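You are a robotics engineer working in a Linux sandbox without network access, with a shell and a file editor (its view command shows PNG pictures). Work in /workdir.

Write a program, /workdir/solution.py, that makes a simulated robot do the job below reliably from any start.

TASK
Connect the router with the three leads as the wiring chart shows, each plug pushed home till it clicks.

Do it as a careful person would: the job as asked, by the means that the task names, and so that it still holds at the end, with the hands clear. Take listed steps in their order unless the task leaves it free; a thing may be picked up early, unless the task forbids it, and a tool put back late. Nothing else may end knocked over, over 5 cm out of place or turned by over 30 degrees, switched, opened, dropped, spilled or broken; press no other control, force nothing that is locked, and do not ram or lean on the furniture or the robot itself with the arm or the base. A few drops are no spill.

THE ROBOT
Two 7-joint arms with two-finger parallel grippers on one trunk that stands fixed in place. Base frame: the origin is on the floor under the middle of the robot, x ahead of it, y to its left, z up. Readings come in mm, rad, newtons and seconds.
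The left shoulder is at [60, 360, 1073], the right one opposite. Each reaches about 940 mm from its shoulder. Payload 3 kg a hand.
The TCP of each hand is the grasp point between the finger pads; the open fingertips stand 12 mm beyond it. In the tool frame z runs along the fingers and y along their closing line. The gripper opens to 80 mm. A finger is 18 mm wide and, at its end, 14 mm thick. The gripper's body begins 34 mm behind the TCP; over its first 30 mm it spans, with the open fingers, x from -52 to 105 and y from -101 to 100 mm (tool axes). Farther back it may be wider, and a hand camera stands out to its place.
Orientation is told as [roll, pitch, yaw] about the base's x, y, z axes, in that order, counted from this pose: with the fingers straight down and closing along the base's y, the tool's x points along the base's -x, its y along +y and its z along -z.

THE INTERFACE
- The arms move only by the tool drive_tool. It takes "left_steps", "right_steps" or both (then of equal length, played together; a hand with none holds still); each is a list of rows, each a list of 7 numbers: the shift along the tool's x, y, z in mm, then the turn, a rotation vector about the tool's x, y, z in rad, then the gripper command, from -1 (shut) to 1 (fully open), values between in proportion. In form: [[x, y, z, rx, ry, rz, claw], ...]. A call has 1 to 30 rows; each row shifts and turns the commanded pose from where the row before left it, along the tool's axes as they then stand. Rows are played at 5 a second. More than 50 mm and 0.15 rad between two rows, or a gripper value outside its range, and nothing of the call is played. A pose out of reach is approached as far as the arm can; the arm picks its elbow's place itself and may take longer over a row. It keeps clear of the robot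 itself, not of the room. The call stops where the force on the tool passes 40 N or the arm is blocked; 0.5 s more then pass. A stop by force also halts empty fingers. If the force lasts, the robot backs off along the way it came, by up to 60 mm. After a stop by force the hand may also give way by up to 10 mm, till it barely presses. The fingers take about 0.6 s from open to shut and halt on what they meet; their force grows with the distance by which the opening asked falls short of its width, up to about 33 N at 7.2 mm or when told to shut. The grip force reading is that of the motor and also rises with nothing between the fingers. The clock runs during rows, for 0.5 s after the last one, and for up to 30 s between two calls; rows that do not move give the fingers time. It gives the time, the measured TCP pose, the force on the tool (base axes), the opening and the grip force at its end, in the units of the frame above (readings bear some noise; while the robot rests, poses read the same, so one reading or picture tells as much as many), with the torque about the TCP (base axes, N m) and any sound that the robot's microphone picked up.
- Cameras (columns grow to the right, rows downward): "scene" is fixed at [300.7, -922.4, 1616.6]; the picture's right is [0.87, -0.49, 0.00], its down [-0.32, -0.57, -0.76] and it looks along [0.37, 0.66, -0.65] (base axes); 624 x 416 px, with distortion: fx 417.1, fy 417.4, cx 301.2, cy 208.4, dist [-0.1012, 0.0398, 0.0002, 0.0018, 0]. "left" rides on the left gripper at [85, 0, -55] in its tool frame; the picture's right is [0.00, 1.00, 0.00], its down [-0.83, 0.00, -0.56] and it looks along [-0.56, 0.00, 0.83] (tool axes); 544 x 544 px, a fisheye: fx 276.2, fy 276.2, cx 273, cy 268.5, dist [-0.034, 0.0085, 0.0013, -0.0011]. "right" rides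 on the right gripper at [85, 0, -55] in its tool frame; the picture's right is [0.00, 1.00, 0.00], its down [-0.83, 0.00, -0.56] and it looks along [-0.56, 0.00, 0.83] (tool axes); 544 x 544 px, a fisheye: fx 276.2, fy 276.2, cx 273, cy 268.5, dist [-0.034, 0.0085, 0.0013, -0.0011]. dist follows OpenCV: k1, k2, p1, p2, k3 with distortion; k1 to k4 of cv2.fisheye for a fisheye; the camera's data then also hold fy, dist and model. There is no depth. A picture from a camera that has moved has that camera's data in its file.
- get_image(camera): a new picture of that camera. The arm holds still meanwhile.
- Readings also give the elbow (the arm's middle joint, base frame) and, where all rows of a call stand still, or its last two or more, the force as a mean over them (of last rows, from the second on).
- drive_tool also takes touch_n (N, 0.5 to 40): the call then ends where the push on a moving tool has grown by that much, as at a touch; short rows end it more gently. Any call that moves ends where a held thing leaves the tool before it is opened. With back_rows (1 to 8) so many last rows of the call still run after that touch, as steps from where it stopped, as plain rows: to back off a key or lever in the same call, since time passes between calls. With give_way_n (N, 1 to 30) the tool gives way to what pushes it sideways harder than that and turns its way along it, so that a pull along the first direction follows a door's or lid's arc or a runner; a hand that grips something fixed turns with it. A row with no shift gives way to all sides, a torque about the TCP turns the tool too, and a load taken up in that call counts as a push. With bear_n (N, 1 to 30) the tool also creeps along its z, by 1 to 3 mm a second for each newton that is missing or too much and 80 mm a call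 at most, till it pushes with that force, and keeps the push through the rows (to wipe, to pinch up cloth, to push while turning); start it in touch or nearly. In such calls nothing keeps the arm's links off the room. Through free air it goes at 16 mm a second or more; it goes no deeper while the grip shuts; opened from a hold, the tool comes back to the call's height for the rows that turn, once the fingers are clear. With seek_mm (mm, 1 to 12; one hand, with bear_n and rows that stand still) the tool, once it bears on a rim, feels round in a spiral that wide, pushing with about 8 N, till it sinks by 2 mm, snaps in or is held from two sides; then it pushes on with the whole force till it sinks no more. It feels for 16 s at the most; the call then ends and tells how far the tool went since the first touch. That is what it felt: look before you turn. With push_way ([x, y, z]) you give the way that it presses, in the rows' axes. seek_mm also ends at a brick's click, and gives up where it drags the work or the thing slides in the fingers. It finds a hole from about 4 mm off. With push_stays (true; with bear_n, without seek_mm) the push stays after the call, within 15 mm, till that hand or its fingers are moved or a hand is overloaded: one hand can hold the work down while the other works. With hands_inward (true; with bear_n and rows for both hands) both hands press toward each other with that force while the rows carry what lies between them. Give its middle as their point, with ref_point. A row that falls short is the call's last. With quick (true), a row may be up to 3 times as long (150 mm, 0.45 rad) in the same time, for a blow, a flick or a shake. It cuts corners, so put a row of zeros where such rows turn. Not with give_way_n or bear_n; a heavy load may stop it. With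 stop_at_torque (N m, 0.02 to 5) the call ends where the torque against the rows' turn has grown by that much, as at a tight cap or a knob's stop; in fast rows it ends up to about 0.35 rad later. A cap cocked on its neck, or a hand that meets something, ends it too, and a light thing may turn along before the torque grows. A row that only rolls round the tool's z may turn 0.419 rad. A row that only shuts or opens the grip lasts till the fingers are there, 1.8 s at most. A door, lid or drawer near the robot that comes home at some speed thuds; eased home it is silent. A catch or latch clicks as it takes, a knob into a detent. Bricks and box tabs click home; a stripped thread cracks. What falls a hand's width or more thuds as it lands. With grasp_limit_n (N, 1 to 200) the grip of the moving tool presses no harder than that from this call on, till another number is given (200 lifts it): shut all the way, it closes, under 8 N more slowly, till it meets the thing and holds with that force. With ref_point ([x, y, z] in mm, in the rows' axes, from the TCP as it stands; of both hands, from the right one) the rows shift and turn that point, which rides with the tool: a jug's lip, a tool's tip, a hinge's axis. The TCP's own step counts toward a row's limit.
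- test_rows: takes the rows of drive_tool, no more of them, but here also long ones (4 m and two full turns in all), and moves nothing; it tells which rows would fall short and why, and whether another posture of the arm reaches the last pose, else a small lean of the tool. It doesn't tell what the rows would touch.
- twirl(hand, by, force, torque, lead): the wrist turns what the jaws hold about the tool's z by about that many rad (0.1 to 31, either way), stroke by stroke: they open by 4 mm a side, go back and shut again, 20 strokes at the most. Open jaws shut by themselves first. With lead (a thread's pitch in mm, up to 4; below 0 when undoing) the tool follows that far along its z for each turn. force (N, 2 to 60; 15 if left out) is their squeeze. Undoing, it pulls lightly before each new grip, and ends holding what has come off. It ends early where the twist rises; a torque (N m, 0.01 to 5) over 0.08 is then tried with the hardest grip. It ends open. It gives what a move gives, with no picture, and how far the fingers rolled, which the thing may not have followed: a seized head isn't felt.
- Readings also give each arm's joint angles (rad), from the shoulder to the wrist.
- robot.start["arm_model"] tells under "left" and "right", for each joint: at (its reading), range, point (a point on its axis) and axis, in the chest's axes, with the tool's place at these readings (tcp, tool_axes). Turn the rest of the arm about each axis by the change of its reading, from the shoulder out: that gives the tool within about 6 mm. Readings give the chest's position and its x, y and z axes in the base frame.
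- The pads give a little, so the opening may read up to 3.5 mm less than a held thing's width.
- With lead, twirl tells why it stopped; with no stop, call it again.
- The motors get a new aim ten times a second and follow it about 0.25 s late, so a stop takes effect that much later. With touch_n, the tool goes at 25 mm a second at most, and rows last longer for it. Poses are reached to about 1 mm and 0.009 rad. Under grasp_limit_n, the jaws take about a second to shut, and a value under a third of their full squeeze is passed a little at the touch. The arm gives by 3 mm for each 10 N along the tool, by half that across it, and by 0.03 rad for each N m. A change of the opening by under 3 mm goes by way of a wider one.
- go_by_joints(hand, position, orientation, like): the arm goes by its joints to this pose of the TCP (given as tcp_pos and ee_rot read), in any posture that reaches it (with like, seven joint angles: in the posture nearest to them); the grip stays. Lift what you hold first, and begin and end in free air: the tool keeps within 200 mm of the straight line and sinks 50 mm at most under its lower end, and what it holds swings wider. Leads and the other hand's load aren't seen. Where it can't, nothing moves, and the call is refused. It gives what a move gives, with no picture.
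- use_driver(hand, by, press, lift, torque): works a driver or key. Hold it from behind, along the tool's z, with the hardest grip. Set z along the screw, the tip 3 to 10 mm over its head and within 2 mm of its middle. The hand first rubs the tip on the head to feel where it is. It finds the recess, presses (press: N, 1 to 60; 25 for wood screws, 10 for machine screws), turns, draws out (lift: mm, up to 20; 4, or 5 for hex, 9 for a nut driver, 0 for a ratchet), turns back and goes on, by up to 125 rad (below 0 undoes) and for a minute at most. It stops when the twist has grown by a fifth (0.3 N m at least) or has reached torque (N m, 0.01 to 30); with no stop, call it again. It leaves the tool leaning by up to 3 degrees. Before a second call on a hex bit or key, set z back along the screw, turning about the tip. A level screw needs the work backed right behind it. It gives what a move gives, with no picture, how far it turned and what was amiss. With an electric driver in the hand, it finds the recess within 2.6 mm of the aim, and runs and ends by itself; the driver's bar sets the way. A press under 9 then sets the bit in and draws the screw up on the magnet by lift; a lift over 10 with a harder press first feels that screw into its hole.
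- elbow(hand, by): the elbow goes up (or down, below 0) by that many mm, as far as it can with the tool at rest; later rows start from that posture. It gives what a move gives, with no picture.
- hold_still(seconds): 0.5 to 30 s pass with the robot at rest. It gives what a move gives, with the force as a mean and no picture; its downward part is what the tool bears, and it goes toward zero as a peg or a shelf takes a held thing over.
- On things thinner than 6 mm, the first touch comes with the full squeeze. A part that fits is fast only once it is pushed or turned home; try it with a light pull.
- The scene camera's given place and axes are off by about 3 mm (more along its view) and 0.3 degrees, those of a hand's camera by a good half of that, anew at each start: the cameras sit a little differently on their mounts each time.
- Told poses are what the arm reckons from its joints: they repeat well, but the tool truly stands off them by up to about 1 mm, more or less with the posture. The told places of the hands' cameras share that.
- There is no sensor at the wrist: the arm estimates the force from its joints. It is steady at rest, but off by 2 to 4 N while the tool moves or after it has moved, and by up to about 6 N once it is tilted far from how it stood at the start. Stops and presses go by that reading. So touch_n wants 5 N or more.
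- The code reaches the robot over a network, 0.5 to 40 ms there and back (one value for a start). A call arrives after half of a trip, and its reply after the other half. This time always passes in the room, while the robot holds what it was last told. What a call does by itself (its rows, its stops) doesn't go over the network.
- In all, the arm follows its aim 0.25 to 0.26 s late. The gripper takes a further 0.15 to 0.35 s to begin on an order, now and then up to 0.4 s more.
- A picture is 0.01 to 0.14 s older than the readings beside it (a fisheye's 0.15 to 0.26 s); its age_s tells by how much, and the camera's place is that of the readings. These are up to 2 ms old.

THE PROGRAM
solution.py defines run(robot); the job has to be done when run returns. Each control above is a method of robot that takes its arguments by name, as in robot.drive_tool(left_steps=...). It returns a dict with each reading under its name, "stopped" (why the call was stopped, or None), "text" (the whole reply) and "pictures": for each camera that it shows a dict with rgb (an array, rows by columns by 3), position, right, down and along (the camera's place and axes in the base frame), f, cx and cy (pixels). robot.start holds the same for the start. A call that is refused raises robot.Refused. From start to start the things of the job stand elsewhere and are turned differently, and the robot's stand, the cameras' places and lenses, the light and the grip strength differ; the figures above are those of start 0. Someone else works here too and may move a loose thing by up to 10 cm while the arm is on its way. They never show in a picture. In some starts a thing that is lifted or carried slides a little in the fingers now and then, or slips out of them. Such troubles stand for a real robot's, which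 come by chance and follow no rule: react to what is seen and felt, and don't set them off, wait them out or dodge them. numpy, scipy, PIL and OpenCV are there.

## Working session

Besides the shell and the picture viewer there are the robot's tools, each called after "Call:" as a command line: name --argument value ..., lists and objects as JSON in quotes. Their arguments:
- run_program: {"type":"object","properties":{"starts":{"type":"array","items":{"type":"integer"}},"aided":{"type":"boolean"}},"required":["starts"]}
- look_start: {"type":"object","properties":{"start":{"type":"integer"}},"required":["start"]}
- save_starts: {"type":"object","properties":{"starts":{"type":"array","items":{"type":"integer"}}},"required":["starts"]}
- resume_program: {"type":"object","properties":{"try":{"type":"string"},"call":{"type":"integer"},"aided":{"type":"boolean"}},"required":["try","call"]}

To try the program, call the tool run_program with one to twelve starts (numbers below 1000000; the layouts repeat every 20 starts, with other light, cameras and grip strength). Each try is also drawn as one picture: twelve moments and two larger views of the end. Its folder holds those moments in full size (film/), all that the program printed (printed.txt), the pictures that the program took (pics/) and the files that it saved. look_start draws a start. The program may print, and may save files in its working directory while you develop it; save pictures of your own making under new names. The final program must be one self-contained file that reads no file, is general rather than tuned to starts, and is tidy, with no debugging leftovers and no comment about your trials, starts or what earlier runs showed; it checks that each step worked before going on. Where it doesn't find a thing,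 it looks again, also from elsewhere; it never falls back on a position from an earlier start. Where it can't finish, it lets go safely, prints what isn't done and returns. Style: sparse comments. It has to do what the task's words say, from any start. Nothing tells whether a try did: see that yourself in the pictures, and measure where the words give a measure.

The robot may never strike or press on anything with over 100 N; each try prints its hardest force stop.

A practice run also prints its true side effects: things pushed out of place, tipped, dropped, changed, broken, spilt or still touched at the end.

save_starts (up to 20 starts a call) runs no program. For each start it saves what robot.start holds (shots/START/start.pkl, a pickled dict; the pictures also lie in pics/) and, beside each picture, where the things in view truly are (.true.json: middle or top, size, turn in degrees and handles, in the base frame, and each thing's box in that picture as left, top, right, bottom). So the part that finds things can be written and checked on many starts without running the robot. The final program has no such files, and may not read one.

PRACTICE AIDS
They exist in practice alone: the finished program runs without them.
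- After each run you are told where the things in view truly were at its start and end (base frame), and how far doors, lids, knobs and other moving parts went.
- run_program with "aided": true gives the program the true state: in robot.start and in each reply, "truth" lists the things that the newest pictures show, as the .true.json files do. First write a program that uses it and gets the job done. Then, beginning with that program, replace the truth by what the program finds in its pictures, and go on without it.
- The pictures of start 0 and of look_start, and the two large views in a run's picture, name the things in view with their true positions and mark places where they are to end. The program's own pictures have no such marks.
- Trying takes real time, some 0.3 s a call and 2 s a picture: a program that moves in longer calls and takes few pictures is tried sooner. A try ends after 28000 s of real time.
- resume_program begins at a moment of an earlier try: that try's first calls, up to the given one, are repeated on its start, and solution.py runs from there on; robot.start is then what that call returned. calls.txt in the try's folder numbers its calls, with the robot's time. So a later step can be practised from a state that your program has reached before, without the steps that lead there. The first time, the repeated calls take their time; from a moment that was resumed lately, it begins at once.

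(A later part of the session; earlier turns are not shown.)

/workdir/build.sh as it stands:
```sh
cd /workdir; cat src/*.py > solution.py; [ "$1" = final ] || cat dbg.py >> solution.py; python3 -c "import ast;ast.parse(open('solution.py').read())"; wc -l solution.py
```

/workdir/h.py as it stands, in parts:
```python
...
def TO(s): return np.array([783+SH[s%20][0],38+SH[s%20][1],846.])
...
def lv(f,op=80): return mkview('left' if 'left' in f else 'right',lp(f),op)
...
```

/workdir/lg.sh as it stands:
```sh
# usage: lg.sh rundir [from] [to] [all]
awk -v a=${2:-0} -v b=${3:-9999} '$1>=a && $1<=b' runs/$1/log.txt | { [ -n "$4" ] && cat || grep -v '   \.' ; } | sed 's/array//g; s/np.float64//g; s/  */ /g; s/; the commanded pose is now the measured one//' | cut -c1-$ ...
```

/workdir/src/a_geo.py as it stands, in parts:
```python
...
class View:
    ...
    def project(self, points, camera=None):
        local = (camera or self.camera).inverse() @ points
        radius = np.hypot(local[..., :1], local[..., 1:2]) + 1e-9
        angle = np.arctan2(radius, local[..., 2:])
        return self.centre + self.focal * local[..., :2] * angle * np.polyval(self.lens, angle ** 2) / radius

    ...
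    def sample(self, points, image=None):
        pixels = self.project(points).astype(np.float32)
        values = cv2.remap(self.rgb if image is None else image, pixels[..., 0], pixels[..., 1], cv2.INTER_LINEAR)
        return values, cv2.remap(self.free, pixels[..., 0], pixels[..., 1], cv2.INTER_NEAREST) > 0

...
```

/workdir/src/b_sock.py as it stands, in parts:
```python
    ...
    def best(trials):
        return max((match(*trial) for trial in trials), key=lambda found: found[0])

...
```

```bash
cd /workdir && W=210 sh lg.sh 018_start51 | grep -v " look " | sed "s/'whole', //g; s/'', //g"; W=150 sh lg.sh 018_start51 0 22 a | grep -v truth
```

```text
 9 347.9 p0 PRINT Trying again: the left hand did not get the plug squarely
 15 357.1 p1 far end [([-107.3, 22.3, -39.5])]
 21 364.6 p1 board [783.2 87. 846.3] []
 25 368.5 p3 leads [('yellow', [([-108.8, 20.3, 98.3]), ([-162.9, -347.5, -101.6])]), ('blue', 'covered', [([-188.8, 152.6, 109.5]), ([ -84.8, -209.5, -87.6])])]
 25 368.5 p3 cramped ['left'] {} {'left': ([-180. , 20.3, -39.5])}
 41 390.6 p6 leads [('yellow', [([-181.5, 21.5, 113.7]), ([-162.8, -348.4, -107.2])]), ('blue', [([-188.7, 152.7, 109.5]), ([ -84.8, -209.7, -87.6])])]
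 61 415.0 p9 hold left 14.0 [ 0.8 0.2 -3.3] -8.039 0.03
 63 419.8 p9 insert left LAN 1 0 [2.2 0.8 1.2] True
 70 428.4 p10 hold right 14.4 [-0. 2.2 -3.3] 1.52 0.004
 72 434.0 p10 insert right media LAN 0 [-0.5 0.5 -0.7] True
 79 440.4 p12 leads [('blue', [([-188.7, 152.5, 109.5]), ([ -84.9, -209.7, -87.7])])]
 79 440.4 p12 cramped ['right'] {'right': (([ -74.9, -195.3, -43. ]), (84.11214953271028))} {}
 90 455.0 p15 leads [('blue', [([-188.5, 153.4, 112.6]), ([-174.9, -212.3, -110.6])])]
110 479.4 p18 hold left 14.4 [ 0.4 -0.1 -3.8] 1.262 0.005
112 487.7 p18 insert left modem LAN 0 [-1.1 1. 0.2] True
119 498.0 p19 hold right 14.4 [-0.6 1.2 -2.5] -0.551 0.0
121 503.7 p19 insert right WAN 0 [-0.8 0.8 -1.5] True
 1 335.1 p0 .drive l [603.2, 487.5, 1016.0] w25.9 F[-1.2, -2.0, 0.3] 
 2 336.5 p0 .drive r [771.8, -92.7, 903.9] w14.4 F[-0.3, -1.0, -0.8] 
 3 337.4 p0 .drive r [703.0, -93.5, 918.3] w14.4 F[2.1, -1.8, 1.0] 
 4 339.9 p0 .drive r [619.2, -170.5, 880.0] w14.4 F[1.3, 0.1, 1.9] 
 5 342.6 p0 .drive l [702.3, 88.4, 905.5] w25.2 F[-0.2, -0.4, 2.0] 
 6 343.6 p0 .drive l [748.0, 86.6, 887.9] w25.2 F[0.9, -0.9, 3.0] 
 7 345.5 p0 .drive {'touch_n': 10} l [773.2, 87.7, 864.4] w25.2 F[0.6, -1.1, 2.5] 
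 8 346.8 p0 .drive l [773.3, 87.2, 864.6] w0.0 F[-0.4, -0.8, 1.9] 
 9 347.9 p0 .drive l [773.3, 87.2, 864.5] w25.9 F[-0.6, -0.9, 1.7] 
 9 347.9 p0 PRINT Trying again: the left hand did not get the plug squarely
 10 349.0 p0 .drive l [739.2, 87.0, 894.8] w25.9 F[1.6, -0.9, 1.2] 
 11 351.7 p0 .drive l [602.9, 487.9, 1016.2] w25.9 F[-1.0, -0.2, -0.4] 
 12 353.1 p0 .drive r [618.1, -248.1, 841.8] w14.4 F[0.2, -0.8, 1.2] 
 13 356.1 p0 .drive l [673.2, 217.6, 975.3] w79.9 F[-0.1, 1.5, 1.4] 
 14 357.1 p0 .hold_ {'seconds': 0.5} 
 15 357.1 p1 far end [([-107.3, 22.3, -39.5])]
 16 358.7 p1 .drive r [618.9, -249.3, 841.9] w14.4 F[-0.9, -1.8, 1.4] 
 17 360.2 p1 .drive r [619.0, -257.8, 824.8] w14.4 F[1.3, -1.5, 2.3] 
 18 361.0 p1 .drive {'touch_n': 10} r [618.2, -258.4, 817.4] w14.4 F[-0.6, 0.3, 1.0] 
 19 362.3 p1 .drive r [618.2, -258.3, 817.4] w26.3 F[0.8, 0.4, 1.8] 
 20 363.1 p1 .drive r [618.1, -259.3, 834.4] w26.3 F[0.1, -0.9, 1.0] 
 21 364.6 p1 .drive r [619.1, -248.3, 892.5] w26.3 F[1.0, -1.3, 1.0] 
 21 364.6 p1 board [783.2 87. 846.3] []
 22 367.5 p1 .drive l [673.3, 216.6, 976.3] w79.9 F[-0.9, 0.0, -0.1] r [672.9, -163.6, 976.4] w79.9 F[0.9, -0.3, 0.0] 
```

```bash
cd /workdir && grep -n "STOP\|HEARD" runs/018_start51/log.txt | cut -c1-220; ls runs/018_start51 runs/018_start51/film; cat runs/018_start51/printed.txt | head; diff <(head -245 runs/017_start51/calls.txt) <(head -245 runs/018_start51/calls.txt) | head -20
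```

```text
73: 63 419.8 p9    .drive {'bear_n': 20, 'seek_mm': 6} l [775.9, 87.7, 865.8] w14.0 F[0.6, -0.9, 1.6] STOP stopped in row 3 (left hand): it sank and bears again, or is held from two sides; the commanded pose is now the m
84: 72 434.0 p10    .drive {'bear_n': 20, 'seek_mm': 6} r [772.5, -92.7, 862.9] w14.4 F[1.3, 0.2, 3.3] STOP stopped in row 3 (right hand): it sank and bears again, or is held from two sides; the commanded pose is now the
132:112 487.7 p18    .drive {'bear_n': 20, 'seek_mm': 6} l [772.0, 219.4, 864.7] w14.4 F[-2.1, -2.5, 4.0] STOP stopped in row 3 (left hand): it sank and bears again, or is held from two sides; the commanded pose is now t
143:121 503.7 p19    .drive {'bear_n': 20, 'seek_mm': 6} r [773.3, 136.1, 863.4] w14.4 F[-0.7, -2.9, 3.5] STOP stopped in row 3 (right hand): it sank and bears again, or is held from two sides; the commanded pose is now 
runs/018_start51:
calls.txt
film
film.png
log.txt
pics
printed.txt
solution.py

runs/018_start51/film:
00_146s.png
01_165s.png
02_185s.png
03_208s.png
04_231s.png
05_258s.png
06_307s.png
07_343s.png
08_380s.png
09_424s.png
10_472s.png
11_512s.png
Trying again: the left hand did not get the plug squarely
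155,234c155,234
< 155 200.2 s drive_tool
< 156 201.7 s drive_tool
< 157 203.2 s drive_tool
< 158 204.5 s drive_tool
< 159 205.3 s drive_tool
< 160 206.2 s drive_tool
< 161 209.4 s drive_tool
< 162 210.4 s hold_still
< 163 210.4 s get_image
< 164 210.5 s get_image
< 165 214.7 s drive_tool
< 166 215.7 s hold_still
< 167 215.7 s get_image
< 168 218.2 s drive_tool
< 169 219.5 s drive_tool
< 170 220.5 s drive_tool
< 171 222.8 s drive_tool
< 172 224.7 s drive_tool
< 173 227.6 s drive_tool
```

View /workdir/runs/018_start51/film.png

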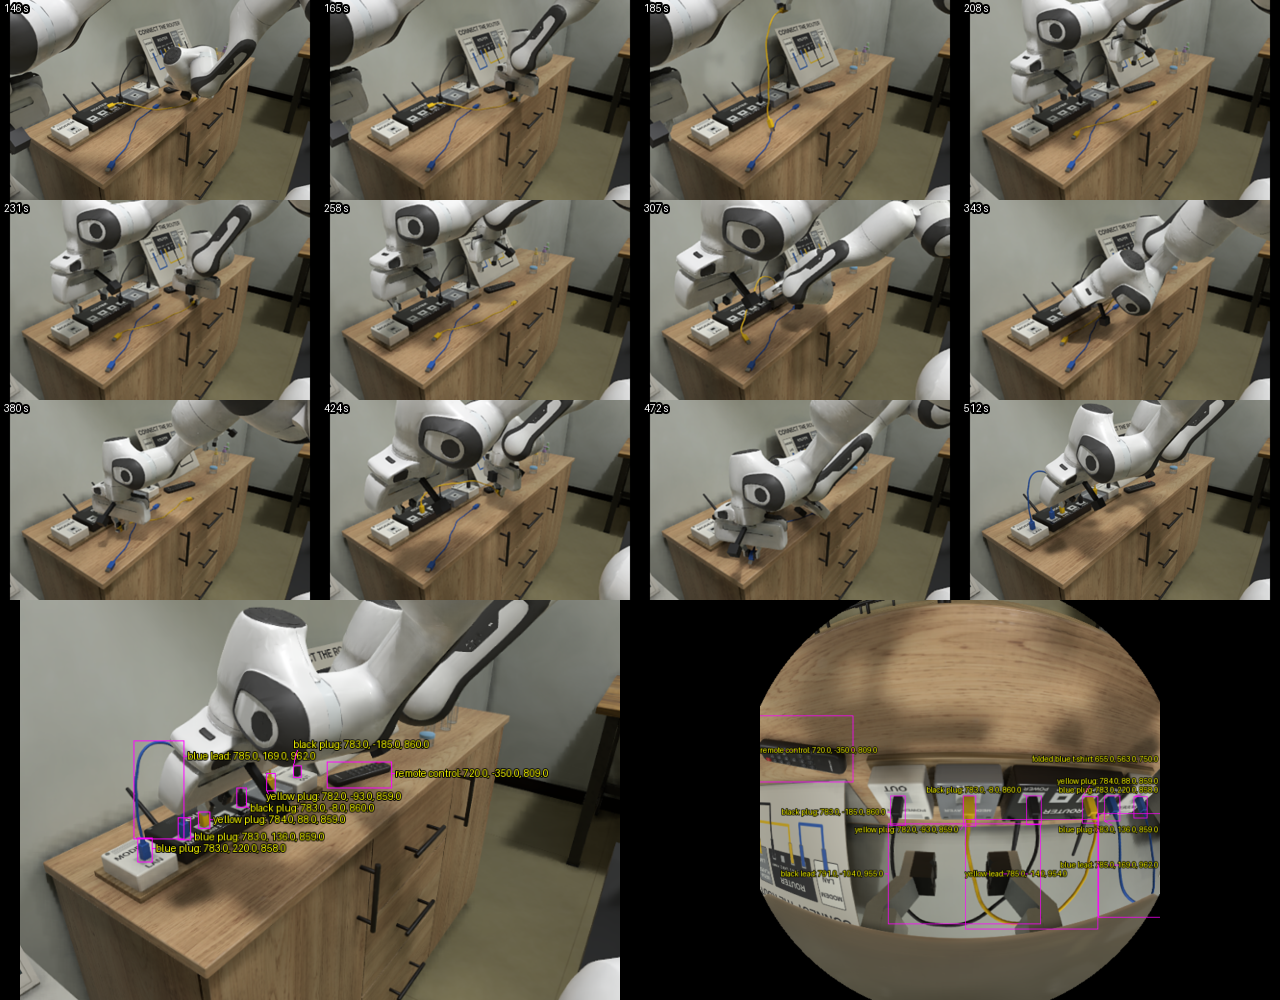

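```bash
cd /workdir && sh build.sh
```

```text
1038 solution.py
```

Call:
run_program --starts '[53,54,55,59,60,61,62,63,64,67,71,77]' --aided true

```text
start 53: the program ran to its end; ended at 219 s after 170 calls; force stops 0; side effects: none; picture: runs/019_start53/film.png
truly, at the start (base frame, mm): blue lead middle [717.0, 37.0, 803.0]; blue plug middle [715.0, 230.0, 806.0], turned 0.0 degrees; blue plug middle [718.0, -155.0, 806.0], turned -180.0 degrees; yellow lead middle [635.0, 29.0, 803.0]; yellow plug middle [620.0, 221.0, 806.0], turned 4.0 degrees; yellow plug middle [650.0, -163.0, 806.0], turned -176.0 degrees; black lead middle [596.0, -42.0, 803.0]; black plug middle [593.0, 149.0, 806.0], turned 1.0 degrees; black plug middle [600.0, -232.0, 806.0], turned -179.0 degrees; remote control middle [720.0, -350.0, 809.0], turned 160.0 degrees; wiring chart middle [884.0, -505.0, 933.0], turned -90.0 degrees; blue pot lid middle [680.0, -650.0, 831.0], turned 90.0 degrees; blue-lidded travel pot middle [680.0, -650.0, 817.0], turned 90.0 degrees
truly, at the end (base frame, mm): blue lead middle [785.0, 169.0, 962.0]; blue plug middle [783.0, 219.0, 859.0], turned 90.0 degrees; blue plug middle [783.0, 136.0, 859.0], turned 91.0 degrees; yellow lead middle [784.0, -10.0, 954.0]; yellow plug middle [783.0, 88.0, 859.0], turned 89.0 degrees; yellow plug middle [783.0, -93.0, 859.0], turned 90.0 degrees; black lead middle [786.0, -104.0, 955.0]; black plug middle [783.0, -8.0, 860.0], turned 90.0 degrees; black plug middle [783.0, -185.0, 860.0], turned 91.0 degrees; remote control middle [720.0, -350.0, 809.0], turned 160.0 degrees; folded blue t-shirt middle [652.0, 559.0, 771.0], turned -89.0 degrees
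truly, parts that move: top sideboard drawer slides from 0 (shut) to 308 (open) mm: 0 at the start, 0 to 0 on the way, 0 at the end; yellow spray button slides from 0 (shut) to 5 (open) mm: -0 at the start, -0 to -0 on the way, -0 at the end; left sideboard door turns from 0 (shut) to 108 (open) degrees: 0 at the start, 0 to 0 on the way, 0 at the end

start 54: the program ran to its end; ended at 223 s after 172 calls; force stops 0; side effects: none; picture: runs/019_start54/film.png
truly, at the start (base frame, mm): blue lead middle [715.0, 60.0, 803.0]; blue plug middle [714.0, 252.0, 806.0], turned 0.0 degrees; blue plug middle [716.0, -133.0, 806.0], turned -180.0 degrees; yellow lead middle [654.0, 34.0, 803.0]; yellow plug middle [653.0, 227.0, 806.0], turned 0.0 degrees; yellow plug middle [654.0, -158.0, 806.0], turned -180.0 degrees; black lead middle [604.0, 7.0, 803.0]; black plug middle [611.0, 197.0, 806.0], turned -2.0 degrees; black plug middle [597.0, -184.0, 806.0], turned 178.0 degrees; remote control middle [720.0, -350.0, 809.0], turned 160.0 degrees; wiring chart middle [884.0, -505.0, 933.0], turned -90.0 degrees; blue pot lid middle [680.0, -650.0, 831.0], turned 90.0 degrees; blue-lidded travel pot middle [680.0, -650.0, 817.0], turned 90.0 degrees
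truly, at the end (base frame, mm): blue lead middle [785.0, 169.0, 962.0]; blue plug middle [783.0, 219.0, 858.0], turned 91.0 degrees; blue plug middle [783.0, 136.0, 859.0], turned 90.0 degrees; yellow lead middle [787.0, -10.0, 954.0]; yellow plug middle [783.0, 88.0, 859.0], turned 90.0 degrees; yellow plug middle [784.0, -93.0, 859.0], turned 90.0 degrees; black lead middle [790.0, -104.0, 955.0]; black plug middle [783.0, -8.0, 860.0], turned 90.0 degrees; black plug middle [783.0, -185.0, 860.0], turned 90.0 degrees; remote control middle [720.0, -350.0, 809.0], turned 160.0 degrees; folded blue t-shirt middle [652.0, 559.0, 771.0], turned -89.0 degrees
truly, parts that move: top sideboard drawer slides from 0 (shut) to 308 (open) mm: 0 at the start, 0 to 0 on the way, 0 at the end; left sideboard door turns from 0 (shut) to 108 (open) degrees: 0 at the start, 0 to 0 on the way, 0 at the end; yellow spray button slides from 0 (shut) to 5 (open) mm: -0 at the start, -0 to -0 on the way, -0 at the end

start 55: the program ran to its end; ended at 221 s after 170 calls; force stops 0; side effects: none; picture: runs/019_start55/film.png
truly, at the start (base frame, mm): blue lead middle [711.0, 109.0, 803.0]; blue plug middle [704.0, 301.0, 806.0], turned 2.0 degrees; blue plug middle [719.0, -83.0, 806.0], turned -178.0 degrees; yellow lead middle [634.0, 91.0, 803.0]; yellow plug middle [618.0, 283.0, 806.0], turned 5.0 degrees; yellow plug middle [650.0, -100.0, 806.0], turned -175.0 degrees; black lead middle [617.0, -23.0, 803.0]; black plug middle [607.0, 167.0, 806.0], turned 3.0 degrees; black plug middle [626.0, -214.0, 806.0], turned -177.0 degrees; remote control middle [720.0, -300.0, 809.0], turned 160.0 degrees; wiring chart middle [884.0, -455.0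, 933.0], turned -90.0 degrees
truly, at the end (base frame, mm): blue lead middle [785.0, 220.0, 962.0]; blue plug middle [783.0, 269.0, 859.0], turned 89.0 degrees; blue plug middle [783.0, 186.0, 858.0], turned 90.0 degrees; yellow lead middle [784.0, 41.0, 954.0]; yellow plug middle [783.0, 138.0, 859.0], turned 90.0 degrees; yellow plug middle [783.0, -42.0, 859.0], turned 90.0 degrees; black lead middle [787.0, -54.0, 955.0]; black plug middle [783.0, 42.0, 860.0], turned 90.0 degrees; black plug middle [783.0, -135.0, 860.0], turned 89.0 degrees; remote control middle [720.0, -300.0, 809.0], turned 160.0 degrees; folded blue t-shirt middle [652.0, 609.0, 771.0], turned -89.0 degrees
truly, parts that move: top sideboard drawer slides from 0 (shut) to 308 (open) mm: 0 at the start, 0 to 0 on the way, 0 at the end; yellow spray button slides from 0 (shut) to 5 (open) mm: -0 at the start, -0 to -0 on the way, -0 at the end; left sideboard door turns from 0 (shut) to 108 (open) degrees: 0 at the start, 0 to 0 on the way, 0 at the end; middle sideboard drawer slides from 0 (shut) to 308 (open) mm: 0 at the start, 0 to 0 on the way, 0 at the end

start 59: the program ran to its end; ended at 222 s after 179 calls; force stops 0; side effects: none; picture: runs/019_start59/film.png
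truly, at the start (base frame, mm): blue lead middle [713.0, 32.0, 803.0]; blue plug middle [710.0, 224.0, 806.0], turned 1.0 degrees; blue plug middle [716.0, -161.0, 806.0], turned -179.0 degrees; yellow lead middle [652.0, 30.0, 803.0]; yellow plug middle [654.0, 223.0, 806.0], turned -1.0 degrees; yellow plug middle [650.0, -162.0, 806.0], turned 179.0 degrees; black lead middle [618.0, 16.0, 803.0]; black plug middle [623.0, 206.0, 806.0], turned -2.0 degrees; black plug middle [613.0, -175.0, 806.0], turned 178.0 degrees; remote control middle [720.0, -350.0, 809.0], turned 160.0 degrees
truly, at the end (base frame, mm): blue lead middle [783.0, 169.0, 962.0]; blue plug middle [783.0, 220.0, 859.0], turned 90.0 degrees; blue plug middle [782.0, 136.0, 859.0], turned 90.0 degrees; yellow lead middle [787.0, -10.0, 954.0]; yellow plug middle [783.0, 88.0, 859.0], turned 90.0 degrees; yellow plug middle [784.0, -93.0, 859.0], turned 90.0 degrees; black lead middle [789.0, -104.0, 955.0]; black plug middle [783.0, -8.0, 860.0], turned 90.0 degrees; black plug middle [783.0, -185.0, 860.0], turned 90.0 degrees; remote control middle [720.0, -350.0, 809.0], turned 160.0 degrees; folded blue t-shirt middle [652.0, 559.0, 771.0], turned -89.0 degrees
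truly, parts that move: top sideboard drawer slides from 0 (shut) to 308 (open) mm: 0 at the start, 0 to 0 on the way, 0 at the end; left sideboard door turns from 0 (shut) to 108 (open) degrees: 0 at the start, 0 to 0 on the way, 0 at the end

start 60: the program ran to its end; ended at 197 s after 154 calls; force stops 0; side effects: none; picture: runs/019_start60/film.png
truly, at the start (base frame, mm): blue lead middle [694.0, -12.0, 803.0]; blue plug middle [697.0, 180.0, 806.0], turned -1.0 degrees; blue plug middle [692.0, -205.0, 806.0], turned 179.0 degrees; yellow lead middle [598.0, 0.0, 803.0]; yellow plug middle [603.0, 193.0, 806.0], turned -1.0 degrees; yellow plug middle [593.0, -192.0, 806.0], turned 179.0 degrees; black lead middle [621.0, -153.0, 803.0]; black plug middle [632.0, 38.0, 806.0], turned -3.0 degrees; black plug middle [610.0, -343.0, 806.0], turned 177.0 degrees
truly, at the end (base frame, mm): blue lead middle [787.0, 118.0, 962.0]; blue plug middle [783.0, 169.0, 859.0], turned 90.0 degrees; blue plug middle [783.0, 86.0, 858.0], turned 90.0 degrees; yellow lead middle [787.0, -60.0, 954.0]; yellow plug middle [783.0, 38.0, 859.0], turned 90.0 degrees; yellow plug middle [783.0, -143.0, 858.0], turned 89.0 degrees; black lead middle [785.0, -154.0, 955.0]; black plug middle [783.0, -58.0, 860.0], turned 89.0 degrees; black plug middle [783.0, -235.0, 860.0], turned 91.0 degrees; remote control middle [720.0, -400.0, 809.0], turned 160.0 degrees; folded blue t-shirt middle [652.0, 508.0, 771.0], turned -89.0 degrees
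truly, parts that move: top sideboard drawer slides from 0 (shut) to 308 (open) mm: 0 at the start, 0 to 0 on the way, 0 at the end; left sideboard door turns from 0 (shut) to 108 (open) degrees: 0 at the start, 0 to 0 on the way, 0 at the end; middle sideboard drawer slides from 0 (shut) to 308 (open) mm: 0 at the start, 0 to 0 on the way, 0 at the end; yellow spray button slides from 0 (shut) to 5 (open) mm: -0 at the start, -0 to -0 on the way, -0 at the end

start 61: the program ran to its end; ended at 391 s after 279 calls; force stops 0; side effects: none; picture: runs/019_start61/film.png
truly, at the start (base frame, mm): blue lead middle [658.0, 3.0, 804.0]; blue plug middle [601.0, 185.0, 806.0], turned 12.0 degrees; blue plug middle [708.0, -181.0, 806.0], turned -171.0 degrees; yellow lead middle [654.0, -3.0, 803.0]; yellow plug middle [667.0, 188.0, 806.0], turned -7.0 degrees; yellow plug middle [666.0, -195.0, 806.0], turned -172.0 degrees; black lead middle [611.0, -84.0, 803.0]; black plug middle [631.0, 101.0, 807.0], turned -17.0 degrees; black plug middle [646.0, -270.0, 806.0], turned -161.0 degrees; folded blue t-shirt middle [652.0, 508.0, 771.0], turned -89.0 degrees; folded blue t-shirt middle [655.0, 512.0, 750.0], turned -91.0 degrees; remote control middle [720.0, -400.0, 809.0], turned 160.0 degrees
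truly, at the end (base frame, mm): blue lead middle [784.0, 119.0, 962.0]; blue plug middle [783.0, 169.0, 859.0], turned 89.0 degrees; blue plug middle [783.0, 86.0, 859.0], turned 91.0 degrees; yellow lead middle [786.0, -61.0, 954.0]; yellow plug middle [783.0, 38.0, 858.0], turned 90.0 degrees; yellow plug middle [783.0, -143.0, 858.0], turned 90.0 degrees; black lead middle [787.0, -154.0, 955.0]; black plug middle [783.0, -58.0, 860.0], turned 90.0 degrees; black plug middle [783.0, -235.0, 860.0], turned 90.0 degrees; remote control middle [720.0, -400.0, 809.0], turned 160.0 degrees; folded blue t-shirt middle [652.0, 508.0, 771.0], turned -89.0 degrees
truly, parts that move: top sideboard drawer slides from 0 (shut) to 308 (open) mm: 0 at the start, 0 to 0 on the way, 0 at the end; yellow spray button slides from 0 (shut) to 5 (open) mm: -0 at the start, -0 to -0 on the way, -0 at the end; left sideboard door turns from 0 (shut) to 108 (open) degrees: 0 at the start, 0 to 0 on the way, 0 at the end
Trying again: the plug slipped out of the right hand
Trying again: there is no room to grasp the yellow plug
Trying again: the plug slipped out of the right hand

start 62: the program ran to its end; ended at 215 s after 165 calls; force stops 0; side effects: none; picture: runs/019_start62/film.png
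truly, at the start (base frame, mm): blue lead middle [708.0, -25.0, 803.0]; blue plug middle [719.0, 167.0, 806.0], turned -3.0 degrees; blue plug middle [698.0, -218.0, 806.0], turned 177.0 degrees; yellow lead middle [646.0, -1.0, 803.0]; yellow plug middle [633.0, 191.0, 806.0], turned 4.0 degrees; yellow plug middle [659.0, -193.0, 806.0], turned -176.0 degrees; black lead middle [605.0, -146.0, 803.0]; black plug middle [606.0, 45.0, 806.0], turned 0.0 degrees; black plug middle [604.0, -336.0, 806.0], turned 180.0 degrees; remote control middle [720.0, -400.0, 809.0], turned 160.0 degrees
truly, at the end (base frame, mm): blue lead middle [786.0, 119.0, 962.0]; blue plug middle [783.0, 169.0, 859.0], turned 90.0 degrees; blue plug middle [783.0, 86.0, 859.0], turned 90.0 degrees; yellow lead middle [785.0, -60.0, 954.0]; yellow plug middle [783.0, 38.0, 859.0], turned 90.0 degrees; yellow plug middle [783.0, -143.0, 859.0], turned 91.0 degrees; black lead middle [787.0, -154.0, 955.0]; black plug middle [783.0, -58.0, 860.0], turned 90.0 degrees; black plug middle [783.0, -235.0, 860.0], turned 91.0 degrees; remote control middle [720.0, -400.0, 809.0], turned 160.0 degrees; folded blue t-shirt middle [652.0, 509.0, 771.0], turned -89.0 degrees
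truly, parts that move: top sideboard drawer slides from 0 (shut) to 308 (open) mm: 0 at the start, 0 to 0 on the way, 0 at the end; left sideboard door turns from 0 (shut) to 108 (open) degrees: 0 at the start, 0 to 0 on the way, 0 at the end; yellow spray button slides from 0 (shut) to 5 (open) mm: -0 at the start, -0 to -0 on the way, -0 at the end

start 63: the program ran to its end; ended at 230 s after 184 calls; force stops 0; side effects: none; picture: runs/019_start63/film.png
truly, at the start (base frame, mm): blue lead middle [712.0, 65.0, 803.0]; blue plug middle [717.0, 257.0, 806.0], turned -2.0 degrees; blue plug middle [706.0, -127.0, 806.0], turned 178.0 degrees; yellow lead middle [651.0, 34.0, 803.0]; yellow plug middle [647.0, 227.0, 806.0], turned 1.0 degrees; yellow plug middle [655.0, -158.0, 806.0], turned -179.0 degrees; black lead middle [619.0, -56.0, 803.0]; black plug middle [624.0, 135.0, 806.0], turned -1.0 degrees; black plug middle [615.0, -247.0, 806.0], turned 179.0 degrees; remote control middle [720.0, -350.0, 809.0], turned 160.0 degrees; folded blue t-shirt middle [652.0, 559.0, 771.0], turned -89.0 degrees
truly, at the end (base frame, mm): blue lead middle [785.0, 169.0, 962.0]; blue plug middle [783.0, 220.0, 859.0], turned 90.0 degrees; blue plug middle [783.0, 136.0, 859.0], turned 90.0 degrees; yellow lead middle [785.0, -10.0, 954.0]; yellow plug middle [783.0, 88.0, 859.0], turned 90.0 degrees; yellow plug middle [783.0, -93.0, 858.0], turned 90.0 degrees; black lead middle [787.0, -104.0, 955.0]; black plug middle [783.0, -8.0, 860.0], turned 90.0 degrees; black plug middle [783.0, -185.0, 860.0], turned 91.0 degrees; remote control middle [720.0, -350.0, 809.0], turned 160.0 degrees; folded blue t-shirt middle [652.0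, 559.0, 771.0], turned -89.0 degrees
truly, parts that move: top sideboard drawer slides from 0 (shut) to 308 (open) mm: 0 at the start, 0 to 0 on the way, 0 at the end; yellow spray button slides from 0 (shut) to 5 (open) mm: -0 at the start, -0 to -0 on the way, -0 at the end; left sideboard door turns from 0 (shut) to 108 (open) degrees: 0 at the start, 0 to 0 on the way, 0 at the end

start 64: the program ran to its end; ended at 327 s after 256 calls; force stops 0; side effects: none; picture: runs/019_start64/film.png
truly, at the start (base frame, mm): blue lead middle [712.0, -3.0, 803.0]; blue plug middle [702.0, 190.0, 806.0], turned 3.0 degrees; blue plug middle [732.0, -194.0, 806.0], turned -171.0 degrees; yellow lead middle [653.0, -1.0, 803.0]; yellow plug middle [641.0, 190.0, 806.0], turned 0.0 degrees; yellow plug middle [700.0, -187.0, 806.0], turned -159.0 degrees; black lead middle [620.0, -138.0, 803.0]; black plug middle [614.0, 53.0, 806.0], turned 3.0 degrees; black plug middle [630.0, -329.0, 806.0], turned -177.0 degrees; remote control middle [720.0, -400.0, 809.0], turned 160.0 degrees
truly, at the end (base frame, mm): blue lead middle [787.0, 118.0, 962.0]; blue plug middle [783.0, 169.0, 859.0], turned 90.0 degrees; blue plug middle [783.0, 86.0, 859.0], turned 90.0 degrees; yellow lead middle [786.0, -61.0, 954.0]; yellow plug middle [783.0, 38.0, 858.0], turned 90.0 degrees; yellow plug middle [783.0, -143.0, 859.0], turned 92.0 degrees; black lead middle [788.0, -155.0, 955.0]; black plug middle [783.0, -58.0, 860.0], turned 90.0 degrees; black plug middle [783.0, -235.0, 860.0], turned 90.0 degrees; remote control middle [720.0, -400.0, 809.0], turned 160.0 degrees; folded blue t-shirt middle [652.0, 508.0, 771.0], turned -89.0 degrees
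truly, parts that move: top sideboard drawer slides from 0 (shut) to 308 (open) mm: 0 at the start, 0 to 0 on the way, 0 at the end; yellow spray button slides from 0 (shut) to 5 (open) mm: -0 at the start, -0 to -0 on the way, -0 at the end; left sideboard door turns from 0 (shut) to 108 (open) degrees: 0 at the start, 0 to 0 on the way, 0 at the end; middle sideboard drawer slides from 0 (shut) to 308 (open) mm: 0 at the start, 0 to 0 on the way, 0 at the end
Trying again: the plug slipped out of the right hand

start 67: the program ran to its end; ended at 210 s after 168 calls; force stops 0; side effects: none; picture: runs/019_start67/film.png
truly, at the start (base frame, mm): blue lead middle [660.0, -44.0, 803.0]; blue plug middle [654.0, 149.0, 806.0], turned 2.0 degrees; blue plug middle [666.0, -236.0, 806.0], turned -178.0 degrees; yellow lead middle [614.0, -64.0, 803.0]; yellow plug middle [597.0, 128.0, 806.0], turned 5.0 degrees; yellow plug middle [630.0, -256.0, 806.0], turned -175.0 degrees; black lead middle [569.0, -184.0, 803.0]; black plug middle [565.0, 7.0, 806.0], turned 1.0 degrees; black plug middle [573.0, -375.0, 806.0], turned -179.0 degrees; remote control middle [670.0, -450.0, 809.0], turned 160.0 degrees; wiring chart middle [834.0, -605.0, 933.0], turned -90.0 degrees; folded blue t-shirt middle [602.0, 458.0, 771.0], turned -89.0 degrees; folded blue t-shirt middle [605.0, 463.0, 750.0], turned -91.0 degrees
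truly, at the end (base frame, mm): blue lead middle [735.0, 70.0, 962.0]; blue plug middle [733.0, 119.0, 859.0], turned 90.0 degrees; blue plug middle [733.0, 37.0, 858.0], turned 90.0 degrees; yellow lead middle [736.0, -110.0, 954.0]; yellow plug middle [733.0, -12.0, 858.0], turned 90.0 degrees; yellow plug middle [733.0, -193.0, 858.0], turned 90.0 degrees; black lead middle [739.0, -203.0, 955.0]; black plug middle [733.0, -108.0, 860.0], turned 90.0 degrees; black plug middle [734.0, -285.0, 860.0], turned 90.0 degrees; remote control middle [670.0, -450.0, 809.0], turned 160.0 degrees; folded blue t-shirt middle [602.0, 458.0, 771.0], turned -89.0 degrees
truly, parts that move: top sideboard drawer slides from 0 (shut) to 308 (open) mm: 0 at the start, 0 to 0 on the way, 0 at the end; left sideboard door turns from 0 (shut) to 108 (open) degrees: 0 at the start, 0 to 0 on the way, 0 at the end; yellow spray button slides from 0 (shut) to 5 (open) mm: -0 at the start, -0 to -0 on the way, -0 at the end

start 71: the program ran to its end; ended at 236 s after 178 calls; force stops 0; side effects: none; picture: runs/019_start71/film.png
truly, at the start (base frame, mm): blue lead middle [660.0, 62.0, 803.0]; blue plug middle [594.0, 242.0, 806.0], turned 19.0 degrees; blue plug middle [698.0, -123.0, 806.0], turned -179.0 degrees; yellow lead middle [645.0, 69.0, 805.0]; yellow plug middle [674.0, 258.0, 806.0], turned -13.0 degrees; yellow plug middle [647.0, -123.0, 806.0], turned -171.0 degrees; black lead middle [608.0, -27.0, 803.0]; black plug middle [601.0, 164.0, 806.0], turned 2.0 degrees; black plug middle [614.0, -217.0, 806.0], turned -178.0 degrees; remote control middle [720.0, -350.0, 809.0], turned 160.0 degrees
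truly, at the end (base frame, mm): blue lead middle [786.0, 170.0, 962.0]; blue plug middle [783.0, 220.0, 858.0], turned 90.0 degrees; blue plug middle [783.0, 136.0, 859.0], turned 90.0 degrees; yellow lead middle [784.0, -10.0, 954.0]; yellow plug middle [783.0, 88.0, 858.0], turned 90.0 degrees; yellow plug middle [782.0, -93.0, 859.0], turned 91.0 degrees; black lead middle [786.0, -104.0, 955.0]; black plug middle [783.0, -8.0, 860.0], turned 90.0 degrees; black plug middle [783.0, -185.0, 860.0], turned 90.0 degrees; remote control middle [720.0, -350.0, 809.0], turned 160.0 degrees; folded blue t-shirt middle [652.0, 559.0, 771.0], turned -89.0 degrees
truly, parts that move: top sideboard drawer slides from 0 (shut) to 308 (open) mm: 0 at the start, 0 to 0 on the way, 0 at the end; yellow spray button slides from 0 (shut) to 5 (open) mm: -0 at the start, -0 to -0 on the way, -0 at the end; left sideboard door turns from 0 (shut) to 108 (open) degrees: 0 at the start, 0 to 0 on the way, 0 at the end

start 77: the program ran to its end; ended at 231 s after 172 calls; force stops 0; side effects: none; picture: runs/019_start77/film.png
truly, at the start (base frame, mm): blue lead middle [702.0, 163.0, 803.0]; blue plug middle [721.0, 355.0, 806.0], turned -5.0 degrees; blue plug middle [684.0, -28.0, 806.0], turned 175.0 degrees; yellow lead middle [608.0, 146.0, 803.0]; yellow plug middle [596.0, 337.0, 806.0], turned 7.0 degrees; yellow plug middle [578.0, -40.0, 806.0], turned 160.0 degrees; black lead middle [646.0, 79.0, 803.0]; black plug middle [642.0, 269.0, 806.0], turned 1.0 degrees; black plug middle [648.0, -112.0, 806.0], turned 179.0 degrees; remote control middle [720.0, -250.0, 809.0], turned 160.0 degrees
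truly, at the end (base frame, mm): blue lead middle [777.0, 270.0, 961.0]; blue plug middle [783.0, 319.0, 859.0], turned 90.0 degrees; blue plug middle [783.0, 236.0, 858.0], turned -90.0 degrees; yellow lead middle [786.0, 90.0, 954.0]; yellow plug middle [783.0, 188.0, 859.0], turned 90.0 degrees; yellow plug middle [783.0, 7.0, 859.0], turned 90.0 degrees; black lead middle [782.0, -4.0, 955.0]; black plug middle [783.0, 92.0, 860.0], turned 90.0 degrees; black plug middle [782.0, -85.0, 861.0], turned 91.0 degrees; remote control middle [720.0, -250.0, 809.0], turned 160.0 degrees; folded blue t-shirt middle [652.0, 659.0, 771.0], turned -89.0 degrees
truly, parts that move: top sideboard drawer slides from 0 (shut) to 308 (open) mm: 0 at the start, 0 to 0 on the way, 0 at the end; left sideboard door turns from 0 (shut) to 108 (open) degrees: 0 at the start, 0 to 0 on the way, 0 at the end; yellow spray button slides from 0 (shut) to 5 (open) mm: -0 at the start, -0 to -0 on the way, -0 at the end
```

```bash
cd /workdir; for s in 61 64; do echo == $s; W=200 sh lg.sh 019_start$s | grep -v " look \| hold " | sed "s/'whole', //g; s/'', //g" ; done; grep -n "log(" src/*.py | cut -c1-90
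```

```text
== 61
 22 18.6 p8 board [782.8 37.9 846.8] []
 26 21.8 p10 leads [('black', [([-152.6, 63.3, 73.5]), ([-136.6, -306.7, -70.8])]), ('yellow', 'covered', [([-116.6, 148.7, 82.6]), ([-117. , -229.9, -82.2])]), ('blue', 'whole',
 26 21.8 p10 cramped ['left'] {} {'left': ([-200. , 47.3, -39.5])}
 42 43.8 p13 leads [('black', [([-200.2, 47.9, 91.7]), ([-133. , -325.5, -71.8])]), ('blue', [([-181.8, 147.4, 104. ]), ([ -75.5, -217.3, -79.7])]), ('yellow', 'cove
 64 78.5 p16 insert left POWER 0 [-0.6 1.1 -0.3] True
 73 92.0 p17 insert right OUT 0 [-1.3 -1.5 -0.6] True
 80 99.3 p19 leads [('blue', [([-181.5, 147.2, 104.2]), ([ -75.6, -217.1, -79.9])]), ('yellow', 'covered', [([-116.4, 148.7, 82.4]), ([-117. , -229.8, -82.2])])]
 80 99.3 p19 cramped ['right'] {} {}
 80 99.3 p19 clearing yellow right
 91 115.1 p22 leads [('blue', [([-181.4, 147.4, 104.2]), ([ -75.6, -216.8, -79.7])]), ('yellow', 'covered', [([-116.4, 148.6, 82.9]), ([-202.4, -219.8, -110.6])])]
 91 115.1 p22 cramped ['right'] {'right': (([ -67.7, -201.2, -43. ]), (72.89719626168224))} {}
102 131.1 p25 leads [('blue', [([-180.4, 148.4, 109. ]), ([-153.6, -225.4, -98.6])]), ('yellow', 'covered', [([-116.4, 148.3, 83. ]), ([-202.4, -220.1, -110.9])])]
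124 163.3 p28 insert left modem LAN 0 [-1.2 0.6 -0.5] True
133 179.0 p29 insert right WAN 0 [-0.4 -0.1 -0.6] True
140 187.5 p31 leads [('yellow', [([-116.3, 148.5, 83. ]), ([-202.1, -219.7, -110.6])])]
140 187.5 p31 cramped ['left'] {'left': (([-107.6, 133.4, -43. ]), (56.074766355140184))} {}
151 202.4 p34 leads [('yellow', [([-177.4, 147.9, 106.2]), ([-201.7, -219.8, -110.9])])]
173 236.8 p37 insert left LAN 1 0 [1.1 1.9 1.3] True
178 244.7 p37 PRINT Trying again: the plug slipped out of the right hand
190 266.4 p38 far end [([-120.8, -219.5, -39.5])]
200 279.7 p40 leads [('yellow', [([-164.9, 163.5, 94.8]), ([-123.1, -212.2, -76.3])])]
211 294.1 p42 PRINT Trying again: there is no room to grasp the yellow plug
217 303.1 p43 far end [([-122.1, -217.7, -39.5])]
227 314.9 p45 leads [('yellow', [([-163.7, 159. , 92. ]), ([-122.8, -216.4, -74.8])])]
227 314.9 p45 stretch yellow right [-164. -310. -39.5]
235 328.7 p46 PRINT Trying again: the plug slipped out of the right hand
241 335.7 p48 leads [('yellow', [([-166.6, 177. , 98.7]), ([-136.6, -201. , -82.5])])]
263 366.1 p51 insert left LAN 1 0 [-1.5 -0.4 -0.6] True
272 381.7 p52 insert right media LAN 0 [-1.3 -0.8 -0.4] True
== 64
 22 17.8 p8 board [783.6 37.2 847.2] []
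 26 19.9 p10 leads [('black', [([-168.8, 15.1, 93. ]), ([-151.7, -366.1, -87.6])]), ('yellow', [([-142.5, 149.9, 89.9]), ([ -83.2, -222.8, -67.6])]), ('blue', [(
 26 19.9 p10 cramped ['left'] {} {'left': ([-184. , 7.1, -39.5])}
 42 40.1 p13 leads [('black', [([-183.1, 7.3, 91.8]), ([-149.8, -372.1, -85.3])]), ('yellow', [([-142.1, 149.8, 89.5]), ([ -83.2, -222.8, -67.7])]), ('blue', [([
 64 70.3 p16 insert left POWER 0 [-0.7 -0.2 -0.2] True
 73 84.3 p17 insert right OUT 0 [-1.6 0.5 -1.4] True
 80 91.9 p19 leads [('yellow', [([-142.4, 149.7, 89.8]), ([ -83.1, -222.5, -67.7])]), ('blue', [([-80.9, 150.4, 91.7]), ([ -50.5, -230.4, -78.9])])]
 80 91.9 p19 cramped ['right'] {'right': (([ -88., -177., -44.]), 35.0)} {}
 91 107.1 p22 leads [('yellow', [([-142.3, 152.3, 88.6]), ([-117.2, -227.1, -77.3])]), ('blue', [([-81.1, 150.4, 92. ]), ([ -50.6, -230.5, -79.3])])]
 91 107.1 p22 cramped ['right'] {'right': (([-110.1, -211.2, -43. ]), (53.271028037383175))} {}
102 121.1 p25 leads [('yellow', [([-142.1, 151.4, 88.8]), ([-174.7, -226.7, -99.3])]), ('blue', [([-80.7, 150.3, 91.9]), ([ -50.8, -230.5, -79.2])])]
120 143.4 p27 PRINT Trying again: the plug slipped out of the right hand
126 151.4 p28 far end [([-177.9, -222.6, -39.5])]
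136 162.6 p30 leads [('yellow', [([-163.1, 161.5, 90.5]), ([-177.5, -218.7, -91.9])]), ('blue', [([-80.8, 150.3, 91.8]), ([ -50.5, -230.6, -79. ])])]
158 193.0 p33 insert left LAN 1 0 [-0.6 -0.2 1.9] True
167 207.8 p34 insert right media LAN 0 [-1.4 -0.8 -1.1] True
174 215.4 p36 leads [('blue', [([-81.2, 150.2, 91.8]), ([ -50.5, -230.3, -79.5])])]
174 215.4 p36 cramped ['left', 'right'] {'left': (([-70.3, 136.5, -43. ]), (86.91588785046729)), 'right': (([-57., -89., -44.]), 35.0)} {'left': ([-152. , 134.2, -39.5])}
185 230.3 p39 leads [('blue', [([-174.8, 132.8, 123.9]), ([ -50.9, -222.9, -81.5])])]
185 230.3 p39 cramped ['right'] {'right': (([-57., -91., -44.]), 35.0)} {}
196 244.2 p42 leads [('blue', [([-176.4, 143.1, 112.9]), ([ -54.7, -219.3, -64.7])])]
196 244.2 p42 cramped ['right'] {'right': (([ -61., -174., -44.]), 35.0)} {}
207 257.8 p45 leads [('blue', [([-177.2, 147.8, 110.7]), ([ -92.1, -223.3, -80.3])])]
207 257.8 p45 cramped ['right'] {'right': (([ -84.1, -207.7, -43. ]), (78.50467289719626))} {}
218 272.4 p48 leads [('blue', [([-176.4, 146.8, 111.4]), ([-176.6, -221.7, -109. ])])]
240 302.9 p51 insert left modem LAN 0 [-2. 0.1 -0.3] True
249 319.3 p52 insert right WAN 0 [-2. 0.3 -1.4] True
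src/b_sock.py:44:    score = cv2.matchTemplate(np.log(patch.mean(-1) + 20), pattern, cv2.T
src/c_lead.py:34:    tone = np.log(ratio)
src/f_job.py:76:        log("look", hand, pose.origin, np.degrees(heading(pose)), misfit, 
src/f_job.py:116:            log("far end", [plug.origin for plug in plugs])
src/f_job.py:142:        log("cramped", cramped, {hand: (edge.origin, way) for hand, (edge
src/f_job.py:156:                        log("clearing", other.colour, hand)
src/f_job.py:170:                log("stretch", lead.colour, hand, place.origin)
src/f_job.py:202:        log("hold", hand, self.arms.width(hand), (expected.inverse() @ po
src/f_job.py:215:            log("insert", hand, name, offset, arms.tool(hand).origin - ho
src/f_job.py:222:                log("regrip", hand, arms.tool(hand).origin - home.origin,
src/f_job.py:334:            log("leads", [(lead.colour, "whole" * lead.whole, "covered" *
src/f_job.py:350:            log("board", self.arms.board.origin, [(c, h) for c in CHART f
```

```bash
cd /workdir && cat > t25.py <<'E'
from h import *
ims=[]
for d in sorted(glob.glob('runs/01[349]_*')):
    s=int(d.split('start')[1]); best=None
    for f in sorted(glob.glob(d+'/pics/*_right.png')):
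        v=lv(f); c=TO(s)+[98,-590,87]
        if s%20 in (5,17): c=TO(s)+[95,-622,87]
        p=v.project(c); r=np.linalg.norm(p-v.centre)
        sc=np.linalg.norm(v.camera.origin-c)+max(0,r-120)*4
        if best is None or sc<best[0]: best=(sc,v,c)
    _,v,c=best
    ys,zs=np.meshgrid(np.linspace(230,-230,212),np.linspace(150,-140,134))
    pts=c+np.stack([zs*0.27,ys,zs*0.96],-1)
    im=np.uint8(v.sample(pts)[0])[:,:,::-1].copy(); cv2.putText(im,str(s),(2,14),0,0.5,(0,0,255),2); ims.append(im)
cv2.imwrite('v/m.png',np.vstack([np.hstack(ims[k:k+6]) for k in range(0,36,6)]))
E
python3 t25.py
```

```text
(no output)
```

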